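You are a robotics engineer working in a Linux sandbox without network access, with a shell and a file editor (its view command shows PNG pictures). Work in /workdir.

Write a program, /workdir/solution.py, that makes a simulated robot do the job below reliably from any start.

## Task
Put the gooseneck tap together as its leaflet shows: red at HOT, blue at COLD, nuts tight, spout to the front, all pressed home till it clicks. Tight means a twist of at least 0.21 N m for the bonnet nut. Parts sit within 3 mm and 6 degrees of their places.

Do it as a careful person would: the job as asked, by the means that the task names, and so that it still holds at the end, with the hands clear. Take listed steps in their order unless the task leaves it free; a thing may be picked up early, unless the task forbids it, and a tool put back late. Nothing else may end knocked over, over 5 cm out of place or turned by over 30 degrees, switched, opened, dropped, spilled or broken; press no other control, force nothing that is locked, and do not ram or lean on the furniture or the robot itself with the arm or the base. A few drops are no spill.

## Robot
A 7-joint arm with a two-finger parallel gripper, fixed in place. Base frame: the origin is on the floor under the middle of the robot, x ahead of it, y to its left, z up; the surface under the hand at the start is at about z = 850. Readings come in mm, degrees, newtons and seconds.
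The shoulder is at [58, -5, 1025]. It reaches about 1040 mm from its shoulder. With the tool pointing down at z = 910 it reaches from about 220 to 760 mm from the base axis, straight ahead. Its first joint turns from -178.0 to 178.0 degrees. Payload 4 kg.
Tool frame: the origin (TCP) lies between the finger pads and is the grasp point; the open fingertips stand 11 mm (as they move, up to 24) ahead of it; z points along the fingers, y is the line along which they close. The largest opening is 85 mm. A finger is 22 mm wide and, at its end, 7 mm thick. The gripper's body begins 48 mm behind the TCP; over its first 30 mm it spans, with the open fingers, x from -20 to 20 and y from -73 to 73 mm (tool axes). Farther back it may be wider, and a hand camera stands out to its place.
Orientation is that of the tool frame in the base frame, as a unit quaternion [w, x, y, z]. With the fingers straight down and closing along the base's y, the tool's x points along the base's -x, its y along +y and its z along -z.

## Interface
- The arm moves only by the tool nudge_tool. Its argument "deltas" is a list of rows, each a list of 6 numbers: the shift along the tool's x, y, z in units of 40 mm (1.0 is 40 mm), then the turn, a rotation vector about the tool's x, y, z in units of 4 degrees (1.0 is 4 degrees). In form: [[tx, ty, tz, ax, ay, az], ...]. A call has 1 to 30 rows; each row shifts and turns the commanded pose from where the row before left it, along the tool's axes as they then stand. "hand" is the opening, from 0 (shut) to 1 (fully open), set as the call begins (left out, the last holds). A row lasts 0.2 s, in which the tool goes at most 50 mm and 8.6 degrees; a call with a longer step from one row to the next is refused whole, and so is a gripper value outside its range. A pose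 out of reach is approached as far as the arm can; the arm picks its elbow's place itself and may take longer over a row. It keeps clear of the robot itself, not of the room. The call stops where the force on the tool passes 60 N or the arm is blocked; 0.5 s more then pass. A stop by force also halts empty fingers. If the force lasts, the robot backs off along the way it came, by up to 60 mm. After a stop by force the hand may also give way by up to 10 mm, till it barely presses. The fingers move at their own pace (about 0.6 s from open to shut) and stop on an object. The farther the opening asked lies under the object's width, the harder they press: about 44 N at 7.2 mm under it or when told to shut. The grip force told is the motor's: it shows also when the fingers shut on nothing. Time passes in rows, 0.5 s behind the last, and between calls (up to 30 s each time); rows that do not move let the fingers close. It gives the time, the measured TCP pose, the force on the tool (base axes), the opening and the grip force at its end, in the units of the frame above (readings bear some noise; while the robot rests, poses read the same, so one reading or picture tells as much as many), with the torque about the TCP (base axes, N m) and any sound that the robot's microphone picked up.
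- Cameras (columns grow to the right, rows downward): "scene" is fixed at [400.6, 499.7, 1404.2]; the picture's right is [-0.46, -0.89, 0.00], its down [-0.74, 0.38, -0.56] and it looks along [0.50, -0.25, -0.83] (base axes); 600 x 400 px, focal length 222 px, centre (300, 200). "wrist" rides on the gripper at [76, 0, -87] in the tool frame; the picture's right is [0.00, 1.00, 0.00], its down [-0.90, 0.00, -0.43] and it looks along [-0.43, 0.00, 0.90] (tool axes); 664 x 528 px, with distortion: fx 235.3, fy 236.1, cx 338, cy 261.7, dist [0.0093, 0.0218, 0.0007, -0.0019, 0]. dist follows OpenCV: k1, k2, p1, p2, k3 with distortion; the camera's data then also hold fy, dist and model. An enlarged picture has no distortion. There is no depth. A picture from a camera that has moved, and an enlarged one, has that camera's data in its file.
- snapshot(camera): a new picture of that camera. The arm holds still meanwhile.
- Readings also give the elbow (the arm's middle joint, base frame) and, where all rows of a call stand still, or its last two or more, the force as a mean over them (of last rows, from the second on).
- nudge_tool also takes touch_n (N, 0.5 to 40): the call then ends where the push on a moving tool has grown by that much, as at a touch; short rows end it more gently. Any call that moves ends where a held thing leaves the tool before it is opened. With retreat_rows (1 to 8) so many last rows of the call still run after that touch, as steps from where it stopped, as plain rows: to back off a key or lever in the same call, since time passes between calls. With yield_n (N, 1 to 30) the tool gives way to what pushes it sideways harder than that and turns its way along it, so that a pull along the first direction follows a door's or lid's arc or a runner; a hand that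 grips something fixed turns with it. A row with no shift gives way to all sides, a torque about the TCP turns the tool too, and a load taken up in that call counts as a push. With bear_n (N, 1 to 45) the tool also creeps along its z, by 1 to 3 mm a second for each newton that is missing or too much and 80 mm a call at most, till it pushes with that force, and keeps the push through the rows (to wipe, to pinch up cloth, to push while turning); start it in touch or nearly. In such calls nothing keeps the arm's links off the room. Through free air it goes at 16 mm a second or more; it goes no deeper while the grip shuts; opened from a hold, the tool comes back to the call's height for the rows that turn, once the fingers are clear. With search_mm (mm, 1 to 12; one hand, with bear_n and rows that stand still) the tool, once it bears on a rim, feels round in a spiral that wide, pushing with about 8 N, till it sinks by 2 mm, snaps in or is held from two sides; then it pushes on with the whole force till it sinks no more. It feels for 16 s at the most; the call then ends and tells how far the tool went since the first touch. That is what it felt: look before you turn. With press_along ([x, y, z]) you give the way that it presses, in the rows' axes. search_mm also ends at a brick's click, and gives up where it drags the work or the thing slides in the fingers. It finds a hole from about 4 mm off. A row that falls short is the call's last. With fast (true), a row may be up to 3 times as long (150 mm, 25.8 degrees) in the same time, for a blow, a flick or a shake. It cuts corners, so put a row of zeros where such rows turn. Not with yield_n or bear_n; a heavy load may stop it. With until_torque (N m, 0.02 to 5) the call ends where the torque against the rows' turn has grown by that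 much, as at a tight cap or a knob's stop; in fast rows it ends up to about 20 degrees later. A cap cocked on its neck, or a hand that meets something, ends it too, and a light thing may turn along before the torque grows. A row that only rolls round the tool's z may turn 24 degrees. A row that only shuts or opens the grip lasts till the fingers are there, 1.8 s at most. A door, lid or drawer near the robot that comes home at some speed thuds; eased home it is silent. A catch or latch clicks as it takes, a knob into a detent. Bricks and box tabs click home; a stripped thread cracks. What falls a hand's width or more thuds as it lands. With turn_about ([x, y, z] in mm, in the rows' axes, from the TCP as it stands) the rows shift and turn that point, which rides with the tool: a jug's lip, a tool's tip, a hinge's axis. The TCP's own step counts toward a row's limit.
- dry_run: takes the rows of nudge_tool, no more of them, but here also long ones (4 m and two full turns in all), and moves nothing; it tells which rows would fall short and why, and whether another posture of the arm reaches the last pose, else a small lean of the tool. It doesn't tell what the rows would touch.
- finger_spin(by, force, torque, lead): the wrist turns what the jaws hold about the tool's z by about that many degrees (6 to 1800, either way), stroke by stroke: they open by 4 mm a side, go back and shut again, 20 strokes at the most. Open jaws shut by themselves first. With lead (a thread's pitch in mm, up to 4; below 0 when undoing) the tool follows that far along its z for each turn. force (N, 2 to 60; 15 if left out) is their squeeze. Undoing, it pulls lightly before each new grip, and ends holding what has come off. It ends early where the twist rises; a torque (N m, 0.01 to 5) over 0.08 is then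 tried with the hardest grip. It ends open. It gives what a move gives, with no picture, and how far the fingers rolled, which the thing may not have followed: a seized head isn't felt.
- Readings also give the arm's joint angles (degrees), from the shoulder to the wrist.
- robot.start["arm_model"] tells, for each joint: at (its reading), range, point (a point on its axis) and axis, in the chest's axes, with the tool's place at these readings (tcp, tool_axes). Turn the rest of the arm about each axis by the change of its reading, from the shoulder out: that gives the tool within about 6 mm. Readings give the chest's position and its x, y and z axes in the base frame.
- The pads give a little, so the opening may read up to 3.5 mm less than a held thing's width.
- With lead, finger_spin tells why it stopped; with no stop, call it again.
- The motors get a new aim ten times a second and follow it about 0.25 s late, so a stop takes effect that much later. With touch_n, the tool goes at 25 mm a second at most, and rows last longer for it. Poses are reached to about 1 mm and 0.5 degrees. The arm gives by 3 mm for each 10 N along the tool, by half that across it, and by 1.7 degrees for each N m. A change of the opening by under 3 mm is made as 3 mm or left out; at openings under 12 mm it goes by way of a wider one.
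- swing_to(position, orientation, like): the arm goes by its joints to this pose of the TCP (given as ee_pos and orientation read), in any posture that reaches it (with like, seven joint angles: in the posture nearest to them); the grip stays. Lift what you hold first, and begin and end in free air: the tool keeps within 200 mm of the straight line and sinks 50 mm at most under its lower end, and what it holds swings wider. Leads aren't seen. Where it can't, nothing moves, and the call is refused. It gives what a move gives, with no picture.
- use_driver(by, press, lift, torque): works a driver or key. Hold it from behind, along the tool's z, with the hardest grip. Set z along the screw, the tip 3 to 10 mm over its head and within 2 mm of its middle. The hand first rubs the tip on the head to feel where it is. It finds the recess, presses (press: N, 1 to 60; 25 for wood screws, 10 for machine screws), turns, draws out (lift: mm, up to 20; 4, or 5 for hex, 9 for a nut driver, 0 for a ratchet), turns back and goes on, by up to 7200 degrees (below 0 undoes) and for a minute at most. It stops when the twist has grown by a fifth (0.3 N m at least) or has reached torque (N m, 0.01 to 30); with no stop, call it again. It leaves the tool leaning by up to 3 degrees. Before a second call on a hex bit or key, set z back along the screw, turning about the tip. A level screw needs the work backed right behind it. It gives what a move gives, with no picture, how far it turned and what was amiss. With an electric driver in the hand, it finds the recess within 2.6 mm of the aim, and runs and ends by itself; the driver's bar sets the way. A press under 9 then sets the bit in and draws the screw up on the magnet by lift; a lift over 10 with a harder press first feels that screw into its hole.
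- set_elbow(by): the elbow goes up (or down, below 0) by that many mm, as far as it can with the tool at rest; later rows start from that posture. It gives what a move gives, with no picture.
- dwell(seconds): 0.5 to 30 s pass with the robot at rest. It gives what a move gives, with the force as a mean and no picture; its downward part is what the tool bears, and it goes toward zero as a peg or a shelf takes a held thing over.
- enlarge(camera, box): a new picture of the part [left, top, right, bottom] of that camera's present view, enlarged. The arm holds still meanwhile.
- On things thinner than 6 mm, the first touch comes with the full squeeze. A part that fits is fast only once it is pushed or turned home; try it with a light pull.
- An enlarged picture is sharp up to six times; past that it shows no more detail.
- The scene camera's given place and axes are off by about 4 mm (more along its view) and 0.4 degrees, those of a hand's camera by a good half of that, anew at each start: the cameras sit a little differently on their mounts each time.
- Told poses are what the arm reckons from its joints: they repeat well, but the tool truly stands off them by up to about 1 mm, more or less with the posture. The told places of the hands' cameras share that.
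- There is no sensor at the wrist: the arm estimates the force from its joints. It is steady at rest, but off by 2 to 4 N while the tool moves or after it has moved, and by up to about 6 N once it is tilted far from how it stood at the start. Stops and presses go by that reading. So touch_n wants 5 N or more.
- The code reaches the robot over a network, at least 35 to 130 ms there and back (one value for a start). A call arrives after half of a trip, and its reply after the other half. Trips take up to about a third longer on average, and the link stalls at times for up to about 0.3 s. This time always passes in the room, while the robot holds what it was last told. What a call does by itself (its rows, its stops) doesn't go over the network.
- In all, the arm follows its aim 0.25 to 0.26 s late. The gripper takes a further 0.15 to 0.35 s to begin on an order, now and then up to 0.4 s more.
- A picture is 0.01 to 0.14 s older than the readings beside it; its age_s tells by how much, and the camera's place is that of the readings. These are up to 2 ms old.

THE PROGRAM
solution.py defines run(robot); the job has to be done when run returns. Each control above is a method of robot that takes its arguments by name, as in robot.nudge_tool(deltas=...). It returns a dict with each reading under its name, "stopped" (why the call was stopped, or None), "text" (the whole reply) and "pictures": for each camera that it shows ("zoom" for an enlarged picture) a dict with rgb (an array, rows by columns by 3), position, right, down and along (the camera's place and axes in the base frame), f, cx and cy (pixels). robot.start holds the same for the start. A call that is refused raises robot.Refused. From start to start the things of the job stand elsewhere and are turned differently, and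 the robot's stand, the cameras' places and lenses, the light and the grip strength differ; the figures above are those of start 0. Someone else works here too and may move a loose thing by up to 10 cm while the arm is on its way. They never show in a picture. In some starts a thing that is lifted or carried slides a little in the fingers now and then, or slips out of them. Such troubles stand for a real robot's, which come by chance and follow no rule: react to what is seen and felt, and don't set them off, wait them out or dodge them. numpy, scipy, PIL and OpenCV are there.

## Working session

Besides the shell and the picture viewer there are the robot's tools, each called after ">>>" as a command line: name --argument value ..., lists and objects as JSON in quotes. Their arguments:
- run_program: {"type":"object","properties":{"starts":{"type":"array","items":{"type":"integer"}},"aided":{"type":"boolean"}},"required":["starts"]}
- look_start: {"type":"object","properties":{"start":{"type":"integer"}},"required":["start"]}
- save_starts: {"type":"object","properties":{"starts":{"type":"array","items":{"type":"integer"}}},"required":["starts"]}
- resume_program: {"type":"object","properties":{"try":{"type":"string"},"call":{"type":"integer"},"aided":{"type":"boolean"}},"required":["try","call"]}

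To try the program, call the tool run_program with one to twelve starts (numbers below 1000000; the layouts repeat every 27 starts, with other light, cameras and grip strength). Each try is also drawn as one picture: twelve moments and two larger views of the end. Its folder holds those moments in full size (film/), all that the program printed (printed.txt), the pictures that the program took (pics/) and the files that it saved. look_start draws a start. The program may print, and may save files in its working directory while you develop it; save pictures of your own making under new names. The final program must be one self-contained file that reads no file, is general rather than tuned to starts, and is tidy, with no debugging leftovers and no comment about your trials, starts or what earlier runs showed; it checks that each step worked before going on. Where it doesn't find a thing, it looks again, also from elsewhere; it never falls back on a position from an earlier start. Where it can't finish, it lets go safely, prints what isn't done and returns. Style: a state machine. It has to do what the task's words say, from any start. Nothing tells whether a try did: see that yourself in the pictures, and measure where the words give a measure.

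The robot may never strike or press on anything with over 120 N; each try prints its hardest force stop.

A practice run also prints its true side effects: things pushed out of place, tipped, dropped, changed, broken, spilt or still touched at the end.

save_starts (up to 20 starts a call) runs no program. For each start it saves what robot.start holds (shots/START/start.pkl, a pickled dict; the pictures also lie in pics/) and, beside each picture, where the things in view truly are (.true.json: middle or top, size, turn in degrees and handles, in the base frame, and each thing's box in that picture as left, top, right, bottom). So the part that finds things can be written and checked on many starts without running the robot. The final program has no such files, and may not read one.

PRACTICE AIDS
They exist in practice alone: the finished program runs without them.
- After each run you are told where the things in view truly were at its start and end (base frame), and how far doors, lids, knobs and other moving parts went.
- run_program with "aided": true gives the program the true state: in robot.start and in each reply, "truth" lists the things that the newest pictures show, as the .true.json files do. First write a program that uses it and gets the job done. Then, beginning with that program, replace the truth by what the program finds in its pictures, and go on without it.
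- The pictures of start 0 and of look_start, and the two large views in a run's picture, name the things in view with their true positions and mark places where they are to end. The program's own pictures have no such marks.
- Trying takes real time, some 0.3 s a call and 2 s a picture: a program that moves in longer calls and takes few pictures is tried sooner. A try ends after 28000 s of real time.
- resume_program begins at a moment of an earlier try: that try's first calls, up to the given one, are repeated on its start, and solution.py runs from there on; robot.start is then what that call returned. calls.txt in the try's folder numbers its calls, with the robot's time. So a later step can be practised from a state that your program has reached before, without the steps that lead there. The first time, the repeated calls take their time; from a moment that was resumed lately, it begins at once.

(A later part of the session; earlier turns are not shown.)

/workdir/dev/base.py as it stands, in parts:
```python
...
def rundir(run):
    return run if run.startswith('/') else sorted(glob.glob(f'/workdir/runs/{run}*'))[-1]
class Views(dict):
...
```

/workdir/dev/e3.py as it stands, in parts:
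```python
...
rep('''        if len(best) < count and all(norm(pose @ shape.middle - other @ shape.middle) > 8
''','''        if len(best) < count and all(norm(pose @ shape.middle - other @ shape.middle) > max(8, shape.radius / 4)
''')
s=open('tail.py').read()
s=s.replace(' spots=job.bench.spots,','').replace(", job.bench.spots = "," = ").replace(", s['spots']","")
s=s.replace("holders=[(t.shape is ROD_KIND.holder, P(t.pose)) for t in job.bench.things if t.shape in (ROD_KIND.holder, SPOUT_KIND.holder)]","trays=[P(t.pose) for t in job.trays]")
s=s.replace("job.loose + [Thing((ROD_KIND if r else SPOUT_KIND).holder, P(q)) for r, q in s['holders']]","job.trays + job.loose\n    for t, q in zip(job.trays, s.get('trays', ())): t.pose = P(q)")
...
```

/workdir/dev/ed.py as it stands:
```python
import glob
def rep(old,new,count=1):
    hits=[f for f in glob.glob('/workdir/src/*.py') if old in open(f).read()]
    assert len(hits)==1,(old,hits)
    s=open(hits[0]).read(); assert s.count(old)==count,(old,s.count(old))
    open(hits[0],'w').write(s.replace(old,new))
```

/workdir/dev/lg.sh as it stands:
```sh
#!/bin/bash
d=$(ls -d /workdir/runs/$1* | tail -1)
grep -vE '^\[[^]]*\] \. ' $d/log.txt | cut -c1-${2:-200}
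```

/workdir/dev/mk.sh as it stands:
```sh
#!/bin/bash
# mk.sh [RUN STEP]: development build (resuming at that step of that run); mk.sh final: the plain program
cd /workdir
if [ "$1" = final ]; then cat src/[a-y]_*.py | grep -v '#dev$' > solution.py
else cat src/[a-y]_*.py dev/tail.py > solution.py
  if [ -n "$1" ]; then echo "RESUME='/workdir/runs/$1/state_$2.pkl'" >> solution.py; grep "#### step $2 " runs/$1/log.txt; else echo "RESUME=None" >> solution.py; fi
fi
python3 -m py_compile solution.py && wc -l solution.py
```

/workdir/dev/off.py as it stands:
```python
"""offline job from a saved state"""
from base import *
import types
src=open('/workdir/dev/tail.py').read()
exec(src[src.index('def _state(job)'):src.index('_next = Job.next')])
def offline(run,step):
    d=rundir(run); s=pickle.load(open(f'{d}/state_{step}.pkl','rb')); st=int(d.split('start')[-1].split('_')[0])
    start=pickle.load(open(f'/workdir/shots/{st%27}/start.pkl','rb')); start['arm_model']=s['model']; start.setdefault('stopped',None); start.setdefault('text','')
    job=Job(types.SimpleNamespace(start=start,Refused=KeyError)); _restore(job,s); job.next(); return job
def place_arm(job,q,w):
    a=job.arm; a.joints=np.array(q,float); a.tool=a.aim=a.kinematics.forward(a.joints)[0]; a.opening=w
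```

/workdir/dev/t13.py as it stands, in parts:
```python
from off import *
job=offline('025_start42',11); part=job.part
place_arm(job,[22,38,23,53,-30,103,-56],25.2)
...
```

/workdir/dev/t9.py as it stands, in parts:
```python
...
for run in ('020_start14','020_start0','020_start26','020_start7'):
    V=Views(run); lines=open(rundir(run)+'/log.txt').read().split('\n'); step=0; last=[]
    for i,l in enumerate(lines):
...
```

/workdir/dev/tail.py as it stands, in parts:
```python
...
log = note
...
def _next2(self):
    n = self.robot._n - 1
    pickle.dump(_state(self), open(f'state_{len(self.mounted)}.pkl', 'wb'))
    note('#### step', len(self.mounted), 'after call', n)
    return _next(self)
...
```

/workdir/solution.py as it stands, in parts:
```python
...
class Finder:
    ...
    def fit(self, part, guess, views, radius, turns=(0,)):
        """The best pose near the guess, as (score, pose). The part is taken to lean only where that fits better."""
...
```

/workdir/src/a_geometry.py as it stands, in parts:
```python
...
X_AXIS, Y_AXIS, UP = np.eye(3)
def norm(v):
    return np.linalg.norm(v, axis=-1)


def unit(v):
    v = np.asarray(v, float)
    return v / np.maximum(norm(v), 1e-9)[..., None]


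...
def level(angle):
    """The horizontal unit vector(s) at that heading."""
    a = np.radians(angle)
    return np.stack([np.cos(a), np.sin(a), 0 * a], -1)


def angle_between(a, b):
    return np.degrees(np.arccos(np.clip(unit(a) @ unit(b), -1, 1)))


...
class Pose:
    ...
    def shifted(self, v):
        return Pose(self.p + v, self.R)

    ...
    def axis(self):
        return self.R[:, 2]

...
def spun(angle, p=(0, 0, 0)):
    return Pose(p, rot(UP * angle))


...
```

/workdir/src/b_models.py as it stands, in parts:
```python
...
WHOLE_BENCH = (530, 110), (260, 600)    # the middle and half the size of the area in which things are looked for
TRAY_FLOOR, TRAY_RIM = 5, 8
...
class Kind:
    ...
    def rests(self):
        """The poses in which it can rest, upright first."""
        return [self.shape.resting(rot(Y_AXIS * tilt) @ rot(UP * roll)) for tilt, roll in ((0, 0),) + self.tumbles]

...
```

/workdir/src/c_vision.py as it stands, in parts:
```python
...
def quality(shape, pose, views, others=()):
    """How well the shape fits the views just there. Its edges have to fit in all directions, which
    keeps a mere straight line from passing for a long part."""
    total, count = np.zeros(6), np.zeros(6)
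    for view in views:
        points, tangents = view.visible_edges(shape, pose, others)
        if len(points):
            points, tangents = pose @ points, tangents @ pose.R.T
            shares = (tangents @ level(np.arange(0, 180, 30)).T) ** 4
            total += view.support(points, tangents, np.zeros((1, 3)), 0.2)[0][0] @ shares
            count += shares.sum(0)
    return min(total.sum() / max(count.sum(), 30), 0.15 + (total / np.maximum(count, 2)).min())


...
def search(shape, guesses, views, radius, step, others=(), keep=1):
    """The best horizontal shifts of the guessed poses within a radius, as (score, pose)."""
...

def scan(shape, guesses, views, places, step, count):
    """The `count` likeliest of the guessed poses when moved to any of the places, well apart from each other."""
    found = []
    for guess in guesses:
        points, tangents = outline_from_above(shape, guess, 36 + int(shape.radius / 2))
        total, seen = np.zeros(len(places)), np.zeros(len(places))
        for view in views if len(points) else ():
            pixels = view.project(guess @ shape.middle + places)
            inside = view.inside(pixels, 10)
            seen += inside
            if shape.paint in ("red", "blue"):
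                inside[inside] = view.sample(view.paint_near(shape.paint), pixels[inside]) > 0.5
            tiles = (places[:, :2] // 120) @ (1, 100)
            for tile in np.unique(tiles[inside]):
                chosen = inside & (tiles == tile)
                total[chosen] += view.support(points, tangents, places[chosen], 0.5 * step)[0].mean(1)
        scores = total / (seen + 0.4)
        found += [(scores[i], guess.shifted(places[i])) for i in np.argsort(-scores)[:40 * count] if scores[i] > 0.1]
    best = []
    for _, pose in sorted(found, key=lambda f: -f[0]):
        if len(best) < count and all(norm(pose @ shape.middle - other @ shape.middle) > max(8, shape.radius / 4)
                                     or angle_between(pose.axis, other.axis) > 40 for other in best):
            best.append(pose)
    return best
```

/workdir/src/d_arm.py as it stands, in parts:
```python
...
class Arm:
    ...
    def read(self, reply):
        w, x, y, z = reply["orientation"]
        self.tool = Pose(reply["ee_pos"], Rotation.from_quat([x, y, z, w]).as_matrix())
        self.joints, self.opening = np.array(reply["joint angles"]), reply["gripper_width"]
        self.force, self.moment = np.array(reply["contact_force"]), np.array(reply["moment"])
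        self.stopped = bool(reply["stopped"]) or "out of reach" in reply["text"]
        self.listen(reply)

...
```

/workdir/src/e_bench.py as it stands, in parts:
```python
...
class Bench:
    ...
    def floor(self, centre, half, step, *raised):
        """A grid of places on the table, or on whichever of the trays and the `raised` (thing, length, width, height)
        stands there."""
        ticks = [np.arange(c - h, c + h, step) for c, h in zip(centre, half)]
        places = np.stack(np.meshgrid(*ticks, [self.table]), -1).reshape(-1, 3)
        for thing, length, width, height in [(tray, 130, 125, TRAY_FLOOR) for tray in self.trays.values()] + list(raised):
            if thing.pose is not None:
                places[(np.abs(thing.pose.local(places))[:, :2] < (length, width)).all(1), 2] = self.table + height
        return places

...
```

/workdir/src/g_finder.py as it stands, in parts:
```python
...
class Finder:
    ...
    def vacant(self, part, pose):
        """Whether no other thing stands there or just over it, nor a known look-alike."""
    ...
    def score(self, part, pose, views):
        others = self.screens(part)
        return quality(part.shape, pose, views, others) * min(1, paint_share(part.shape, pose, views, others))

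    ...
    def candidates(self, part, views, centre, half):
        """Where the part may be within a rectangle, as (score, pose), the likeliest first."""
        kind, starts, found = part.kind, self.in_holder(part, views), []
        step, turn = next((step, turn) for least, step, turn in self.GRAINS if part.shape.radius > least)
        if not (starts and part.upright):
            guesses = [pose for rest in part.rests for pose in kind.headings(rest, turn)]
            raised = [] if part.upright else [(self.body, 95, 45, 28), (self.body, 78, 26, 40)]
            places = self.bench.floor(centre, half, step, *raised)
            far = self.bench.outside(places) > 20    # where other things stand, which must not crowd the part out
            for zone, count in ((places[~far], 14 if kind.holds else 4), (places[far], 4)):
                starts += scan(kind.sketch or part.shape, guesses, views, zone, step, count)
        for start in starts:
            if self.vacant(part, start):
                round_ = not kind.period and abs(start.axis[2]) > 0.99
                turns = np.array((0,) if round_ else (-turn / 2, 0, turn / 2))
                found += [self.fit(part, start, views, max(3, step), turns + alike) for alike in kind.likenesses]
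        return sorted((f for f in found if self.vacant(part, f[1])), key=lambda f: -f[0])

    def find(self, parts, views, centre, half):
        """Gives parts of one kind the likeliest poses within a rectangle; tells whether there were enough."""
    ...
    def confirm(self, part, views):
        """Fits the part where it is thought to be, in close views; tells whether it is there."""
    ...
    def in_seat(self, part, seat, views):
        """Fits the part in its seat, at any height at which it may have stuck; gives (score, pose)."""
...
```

View /workdir/dev/m1.png

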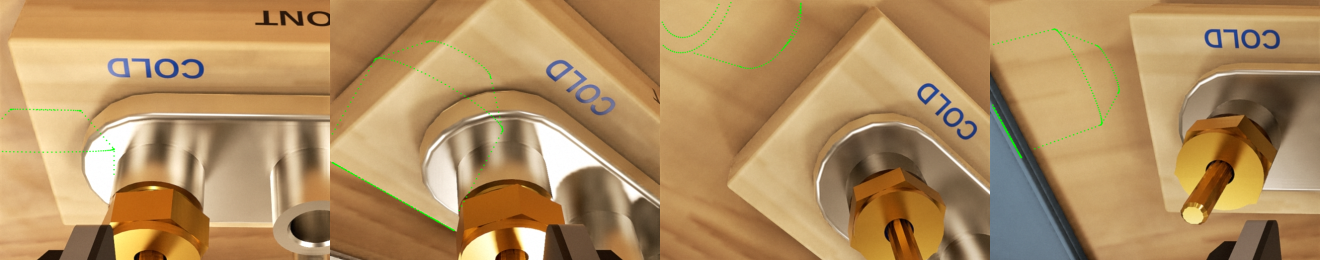

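```bash
cd /workdir/dev; cat > /tmp/e.py <<'EOF'
from ed import rep
rep('''            shares = (tangents @ level(np.arange(0, 180, 30)).T) ** 4
''','''            seen_as = np.cross(np.cross(tangents, points - view.camera.p), UP)
            shares = (unit(seen_as) @ level(np.arange(0, 180, 30)).T * norm(tangents[:, :2])[:, None]) ** 4
''')
rep('''def scan(shape, guesses, views, places, step, count):
    """The `count` likeliest of the guessed poses when moved to any of the places, well apart from each other."""''',
'''def scan(shape, guesses, views, places, step):
    """Yields the guessed poses when moved to any of the places, the likeliest first and well apart from each other."""''')
rep('''np.argsort(-scores)[:40 * count] if''','''np.argsort(-scores)[:560] if''')
rep('''        if len(best) < count and all(norm(pose @ shape.middle - other @ shape.middle) > max(8, shape.radius / 4)
                                     or angle_between(pose.axis, other.axis) > 40 for other in best):
            best.append(pose)
    return best
''','''        if all(norm(pose @ shape.middle - other @ shape.middle) > max(8, shape.radius / 4)
               or angle_between(pose.axis, other.axis) > 40 for other in best):
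            best.append(pose)
            yield pose
''')
rep('''                starts += scan(kind.sketch or part.shape, guesses, views, zone, step, count)
''','''                poses = itertools.islice(scan(kind.sketch or part.shape, guesses, views, zone, step), 6 * count)
                starts += itertools.islice((pose for pose in poses if self.vacant(part, pose)), count)
''')
rep('''            if self.vacant(part, start):
                round_ = not kind.period and abs(start.axis[2]) > 0.99
                turns = np.array((0,) if round_ else (-turn / 2, 0, turn / 2))
                found += [self.fit(part, start, views, max(3, step), turns + alike) for alike in kind.likenesses]
''','''            round_ = not kind.period and abs(start.axis[2]) > 0.99
            turns = np.array((0,) if round_ else (-turn / 2, 0, turn / 2))
            found += [self.fit(part, start, views, max(3, step), turns + alike) for alike in kind.likenesses]
''')
rep('''        for thing, length, width, height in [(tray, 130, 125, TRAY_FLOOR) for tray in self.trays.values()] + list(raised):
''','''        trays = [(tray, *size) for tray in self.trays.values() for size in ((131, 126, TRAY_RIM), (126, 121, TRAY_FLOOR))]
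        for thing, length, width, height in trays + list(raised):
''')
EOF
PYTHONPATH=. python3 /tmp/e.py; grep -n -A3 'def unit' ../src/a_geometry.py; cat > t14.py <<'EOF'
from off import *
V=Views('025_start40'); job=offline('025_start40',4); part=job.part; part.upright=False; sh=part.shape
N=sorted(V.info)
def pair(n): return [V[N[N.index(n)-1]],V[n]]
for n,c,h in ((265,(439,328,879),91),(297,(439,328,880),91),(449,(438,329,878),91),(460,(438,329,878),91),(325,(487,26,897),168),(330,(457,-6,880),89),(416,(456,-11,873),89)):
    g=spun(h)@part.kind.rests[2]; part.pose=g.shifted(np.array(c)-g@sh.middle); t=time.time()
    job.finder.confirm(part,pair(n))
vs=[V[n] for n in N if 342<n<=358]; part.pose=None; job.finder.find([part],vs,*WHOLE_BENCH)
V=Views('025_start42'); job=offline('025_start42',11); part=job.part; part.pose=None; part.upright=False
t=time.time();job.finder.find([part],[V[n] for n in (525,528,530,532,534,536,538,540)],*WHOLE_BENCH);print(time.time()-t)
EOF
python3 t14.py; ls sv*.py; cat sv2.py
```

```text
30:def unit(v):
31-    v = np.asarray(v, float)
32-    return v / np.maximum(norm(v), 1e-9)[..., None]
33-
confirm bell cover 0.46 [439.  330.3 880.4] -266.0 119.1 
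confirm bell cover 0.38 [438.7 330.1 880.2] -269.0 120.0 
confirm bell cover 0.37 [438.8 330.1 879.9] 88.1 118.9 
confirm bell cover 0.34 [438.7 330.1 879.9] -267.0 119.0 
confirm bell cover 0.23 [487.3  23.4 895.9] -191.1 131.0 
confirm bell cover 0.17 [453.1 -18.1 872.5] -264.0 131.0 
confirm bell cover 0.16 [448.  -13.4 872.5] -267.9 131.0 
find bell cover [(np.float64(0.51), array([438., 329., 878.]), 128), (np.float64(0.03), array([360., 493., 875.]), 93), (np.float64(0.03), array([360., 358., 878.]), 93)]
find cold button [(np.float64(0.46), array([446., -58., 866.]), 0), (np.float64(0.33), array([444., -59., 867.]), 51), (np.float64(0.32), array([446., -58., 868.]), 180)]
9.268541097640991
sv.py
sv2.py
from off import *
import base
base.note=lambda *a,**k: None
def note(*a,**k): pass
g=base.Finder.find.__globals__; last=[]
g['note']=lambda *a,**k: last.append([round(float(s),2) for s,_,_ in a[2]]) if a[0]=='find' else None
for run in sys.argv[1:]:
    d=rundir(run); st=int(d.split('start')[-1])
    if run.startswith('013'):
        job=offline('019_start0',0); vs,job.body.pose=survey_views(st); job.bench.table=job.body.pose.p[2]; job.leaflet.pose=None
    else:
        V=Views(run); job=offline(run,0); vs=[V[n] for n in sorted(V.info)[:8]]
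        for v in vs: v.camera=v.camera@job.eye.error
    things=job.trays+job.loose; print(run,end=' ')
    for t in things: t.pose=None
    for kind in sorted({t.kind for t in things},key=lambda k:(-k.shape.radius,k.name))[:4]:
        t0=time.time(); P=[t for t in things if t.kind is kind]; job.finder.find(P,vs,*WHOLE_BENCH)
        T=truth(st,kind.name)
        print(f'| {kind.name} {time.time()-t0:.0f}s',last[-1],[None if p.pose is None else min([(round(norm(p.middle-t['centre'])),round(wrap(p.pose.yaw-t['yaw']))) for t in T],default=p.pose.p.round().tolist()) for p in P],end=' ',flush=True)
    print()
```

```bash
cd /workdir/dev; cat > t15.py <<'EOF'
from off import *
import re,base
g=base.Finder.find.__globals__; g['note']=lambda *a,**k: None
for run in sys.argv[1:]:
    V=Views(run); N=sorted(V.info); L=open(rundir(run)+'/log.txt').read().split('#### step ')[1:13]; out=[]
    def pair(n): return [V[N[N.index(n)-1]],V[n]]
    for k,txt in enumerate(L):
        job=offline(run,k); part=job.part
        m=re.search(r'\[(\d+) \d+s\] confirm '+part.kind.name+r' ([\d.]+)',txt)
        c=re.findall(r'\[(\d+) \d+s\] check ([\d.]+)',txt)
        if not m or not c: continue
        vs=pair(int(m[1])); job.finder.confirm(part,vs); s=job.finder.score(part,part.pose,vs)
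        vs=pair(int(c[-1][0])); part.pose=job.seat; sb=job.finder.fit(job.body,job.body.pose,vs,8,(-4,0,4))[0]; s2=job.finder.in_seat(part,job.seat,vs)[0]
        out.append(f'{k}:{s-float(m[2]):+.2f}/{s2-float(c[-1][1]):+.2f}({min(s,s2):.2f},{sb:.2f})')
    print(run[-2:],' '.join(out),flush=True)
EOF
python3 t15.py 025_start38 025_start43 & python3 t15.py 025_start44 025_start39; wait
```

```text
44 0:-0.00/-0.01(0.75,0.73) 1:-0.00/-0.01(0.76,0.72) 2:-0.00/-0.01(0.77,0.72) 3:+0.00/+0.01(0.76,0.74) 4:-0.02/-0.00(0.61,0.70) 5:-0.02/-0.00(0.60,0.64) 6:-0.00/+0.00(0.69,0.60) 7:-0.00/-0.00(0.78,0.60) 8:+0.00/+0.00(0.57,0.56) 9:-0.00/-0.00(0.56,0.56) 10:-0.00/+0.00(0.69,0.57) 11:-0.00/+0.00(0.73,0.59)
38 0:-0.00/-0.00(0.64,0.71) 1:+0.00/+0.00(0.77,0.68) 2:-0.00/+0.01(0.74,0.68) 3:+0.00/-0.01(0.71,0.72) 4:-0.01/-0.00(0.62,0.68) 5:+0.00/+0.00(0.62,0.69) 6:+0.00/+0.00(0.75,0.62) 7:-0.00/-0.00(0.76,0.53) 8:+0.00/-0.00(0.55,0.54) 9:-0.00/+0.00(0.51,0.54) 10:+0.00/+0.00(0.75,0.54) 11:+0.00/+0.00(0.75,0.58)
43 0:-0.00/+0.01(0.50,0.72) 1:-0.00/+0.00(0.70,0.70) 2:-0.00/+0.00(0.70,0.67) 3:+0.00/-0.00(0.67,0.70) 4:-0.01/-0.00(0.58,0.70) 5:-0.01/+0.00(0.58,0.71) 6:-0.00/-0.01(0.66,0.62) 7:+0.00/-0.01(0.66,0.57) 8:-0.00/+0.00(0.48,0.55) 9:+0.00/+0.01(0.54,0.59) 10:+0.00/-0.00(0.60,0.55) 11:+0.00/+0.00(0.71,0.57)Traceback (most recent call last):
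  File "/workdir/dev/t15.py", line 12, in <module>
    vs=pair(int(m[1])); job.finder.confirm(part,vs); s=job.finder.score(part,part.pose,vs)
                        ~~~~~~~~~~~~~~~~~~^^^^^^^^^
  File "/workdir/src/g_finder.py", line 96, in confirm
    score, pose = self.fit(part, part.pose, views, 8, (-8, -4, 0, 4, 8) if kind.period else (0,))
                  ~~~~~~~~^^^^^^^^^^^^^^^^^^^^^^^^^^^^^^^^^^^^^^^^^^^^^^^^^^^^^^^^^^^^^^^^^^^^^^^
  File "/workdir/src/g_finder.py", line 39, in fit
    shape, middle, others = part.shape, guess @ part.shape.middle, self.screens(part)
                                        ~~~~~~^~~~~~~~~~~~~~~~~~~
ValueError: matmul: Input operand 0 does not have enough dimensions (has 0, gufunc core with signature (n?,k),(k,m?)->(n?,m?) requires 1)
```

```bash
cd /workdir; for s in 33 35 36 37 38 39 40 42 43 44; do echo $s $(dev/lg.sh 025_start$s 400 | awk '/== NEXT/{exit} /find/' | sed -E 's/^\[[^]]*\] find //; s/ \[\(/ (/; s/, \(\[[^]]*\]\), [0-9]+\)//g; s/[(),]//g; s/\]//' | sed -E 's/([a-z])[a-z]* ?([a-z])[a-z]* /\1\2:/' | tr '\n' '|'); done; dev/lg.sh 025_start39 170 | grep -A8 'step 11' | head -12;  dev/lg.sh 025_start39 170 | grep 'find cold b'
```

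```text
33 tb:0.63 0.58 0.31|pt:0.82 0.45 0.43|tt:0.58 0.34 0.29|st:0.55 0.55|pr:0.65|bc:0.72 0.69 0.36|cc:0.55 0.35 0.23|hc:0.29 0.15|ch:0.58 0.57 0.11|bn:0.86 0.85 0.64|cb:0.72 0.63 0.56|hb:0.46 0.43 0.33|
35 tb:0.61 0.56 0.32|pt:0.88 0.44 0.43|tt:0.63 0.41 0.33|st:0.65 0.65|pr:0.06|bc:0.78 0.77 0.33|cc:0.59 0.3 0.15|hc:0.39 0.23 0.14|ch:0.6 0.56 0.09|bn:0.87 0.86 0.5|cb:0.73 0.59 0.54|hb:0.75 0.7 0.63|
36 tb:0.6 0.57 0.27|pt:0.83 0.48 0.47|tt:0.68 0.44 0.34|st:0.7 0.43|pr:0.69|bc:0.76 0.73 0.34|cc:0.39 0.3 0.28|hc:0.41 0.25 0.09|ch:0.6 0.59 0.29|bn:0.86 0.86 0.37|cb:0.8 0.74 0.59|hb:0.74 0.72 0.7|
37 tb:0.54 0.5 0.25|pt:0.85 0.46 0.38|tt:0.54 0.34 0.34|st:0.53 0.37|pr:0.46|bc:0.73 0.73 0.25|cc:0.54 0.25 0.23|hc:0.37 0.32 0.18|ch:0.58 0.54 0.09|bn:0.87 0.86 0.67|cb:0.56|hb:0.78 0.72 0.69|
38 tb:0.7 0.64 0.29|pt:0.81 0.43 0.43|tt:0.66 0.45 0.33|st:0.61 0.39|pr:0.64|bc:0.72 0.68 0.29|cc:0.52 0.25 0.24|hc:0.56 0.35 0.28|ch:0.6 0.48 0.3|bn:0.85 0.83 0.66|cb:0.68 0.63 0.6|hb:0.87 0.72 0.66|
39 tb:0.56 0.54 0.33|pt:0.8 0.44 0.37|tt:0.57 0.39 0.26|st:0.72 0.72|pr:0.68|bc:0.76 0.71 0.29|cc:0.5 0.27 0.26|hc:0.47 0.18 0.18|ch:0.48 0.4 0.26|bn:0.86 0.86 0.42|cb:-0.1 -0.1 -0.11|hb:0.7 0.54 0.52|
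40 tb:0.69 0.64 0.37|pt:0.85 0.5 0.49|tt:0.69 0.45 0.37|st:0.73 0.73|pr:0.65|bc:0.79 0.75 0.33|cc:0.48 0.37 0.22|hc:0.31 0.28 0.07|ch:0.45 0.31 0.18|bn:0.87 0.85 0.49|cb:0.55 0.45 0.43|hb:0.7 0.67 0.62|
42 tb:0.67 0.62 0.31|pt:0.82 0.42 0.41|tt:0.68 0.4 0.27|st:0.69 0.62|pr:0.4|bc:0.73 0.73 0.37|cc:0.54 0.32 0.21|hc:0.39 0.14 0.08|ch:0.56 0.54 0.26|bn:0.85 0.85 0.64|cb:-0.04 -0.11 -0.11|hb:0.51 0.42 0.4|
43 tb:0.67 0.6 0.33|pt:0.82 0.48 0.47|tt:0.71 0.47 0.32|st:0.69 0.69|pr:0.67|bc:0.75 0.69 0.32|cc:0.56 0.29 0.22|hc:0.31 0.12 0.12|ch:0.61 0.44 0.16|bn:0.84 0.84 0.66|cb:0.63 0.58 0.46|hb:0.54 0.51 0.48|
44 tb:0.72 0.66 0.32|pt:0.83 0.49 0.47|tt:0.69 0.47 0.29|st:0.82 0.81|pr:0.71|bc:0.75 0.74 0.31|cc:0.57 0.21 0.01|hc:0.53 0.17 0.04|ch:0.62 0.61 0.2|bn:0.87 0.87 0.58|cb:0.7 0.44 0.42|hb:0.65 -0.11 -0.12|
[351 1636s] #### step 11 after call 351
[351 1636s] == LOCATE cold button
[367 1682s] find cold button [(0.75, ([392., -389., 862.]), 0), (0.04, ([520., -274., 863.]), 51), (-0.18, ([692., -427., 858.]), 51)]
[371 1703s] confirm cold button 0.72 [392.5 -388.1 862.1] 0.0 0.0 | truth off [-0.5 -0.1 0.1] yaw -143.0 tilt 0
[371 1703s] == PICK cold button
[373 1713s] plan 31 [0. 0. 31.81] 90 0 31 None 0
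[375 1716s] still cold button 0.77 [0. 0.75 0.] [0.19 0.53 0.02] -0.0
[378 1720s] == INSERT cold button
[381 1732s] in hand [(0.77, ([0.2, -0.4, 0.1]), ([-0.1, 0., 0.])), (0.7, ([0.3, -0.4, -0.]), ([-0.1, 0.1, 0.6])), (0.62, ([0.4, -0.4, -0.1]), ([-0.1, 0.4, 0.]))]
[32 634s] find cold button [(-0.1, ([770., -473., 858.]), 51), (-0.1, ([770., -484., 857.]), 51), (-0.11, ([770., -462., 858.]), 51)]
[367 1682s] find cold button [(0.75, ([392., -389., 862.]), 0), (0.04, ([520., -274., 863.]), 51), (-0.18, ([692., -427., 858.]), 51)]
```

```bash
cd /workdir; dev/mk.sh; cat > dev/sum.sh <<'EOF'
#!/bin/bash
# per start: check gaps (T = clicked/tight), net snaps
for d in /workdir/runs/$1_*; do echo ${d##*start} snaps $(( $(grep -o "heard.*" $d/log.txt | grep -o snap | wc -l) - $(grep -o "heard.*" $d/log.txt | grep -o pop | wc -l) )) thuds $(grep -c thud $d/log.txt) tight $(grep '\] tight' $d/log.txt | awk '{print $5}') gaps $(grep -E '\] check -?[0-9]' $d/log.txt | sed -E 's/.*\[[^ ]+ [^ ]+ (-?[0-9]+\.?[0-9]?)[^ ]*\] [^ ]+ [^ ]+ (.)[a-z]+ (.).*/\1\2/; s/F//' ); done
EOF
chmod +x dev/sum.sh; dev/sum.sh 025
```

```text
2030 solution.py
33 snaps 5 thuds 0 tight 0.73 0.74 gaps 0.2 0.5 0.4 0.2 0.2 0.0 1.2 0.3T 0.8T 0.2T 0.7T 1.9 0.6T
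35 snaps 5 thuds 0 tight 0.63 0.67 gaps -0.0 0.1 -0.5 4.7 -0.5 -0.0 -0.3 0.4 -0.3T 0.0T 1.1 -0.0T 1.7 -0.1T 1.4 0.4T
36 snaps 5 thuds 0 tight 0.66 0.54 gaps 0.0 0.3 -0.2 -0.0 -0.3 0.3 0.5 0.3T 0.0T 1.6 0.7T 0.5T 0.3T
37 snaps 3 thuds 1 tight 0.72 0.63 gaps -0.5 -0.1 4.4 -0.2 4.6 0.2 -0.6 -0.3 1.0 0.0T 0.4T 1.4T 1.4 1.7 1.1 1.5 1.4 1.7
38 snaps 5 thuds 0 tight 0.67 0.6 gaps 0.0 1.1 0.1 0.0 0.0 0.3 0.3 0.1T 1.5 0.2T 1.5 0.2T 1.4 -0.0T 0.4T
39 snaps 5 thuds 0 tight 0.48 0.48 gaps -0.1 0.2 0.2 0.6 -0.2 -0.4 0.2 0.0T 0.4T 0.1T 0.4T 0.1 0.1 0.4
40 snaps 5 thuds 2 tight 0.48 0.56 gaps 0.7 0.9 0.8 0.2 -0.1 -0.9 -0.3 0.1 1.1 0.2T 1.8 0.5T 0.6T 0.7T 0.3T
42 snaps 4 thuds 2 tight 0.49 0.52 gaps -0.3 -0.0 -0.4 -0.1 -0.1 -0.1 0.3 0.2T 0.1T -0.0T 0.3T -1.4 -1.3 -1.0 -1.5
43 snaps 5 thuds 0 tight 0.6 0.5 gaps -0.0 0.2 -0.2 -0.1 -0.3 -0.1 0.6 -0.3T 0.1T 0.9 -0.2T -0.2T 1.0 -0.4T
44 snaps 5 thuds 0 tight 0.56 0.64 gaps 0.2 -0.1 0.0 -0.0 0.1 -0.0 -0.0 -0.0T -0.2T -0.1T 1.4 -0.2T 1.1 -0.0T
```

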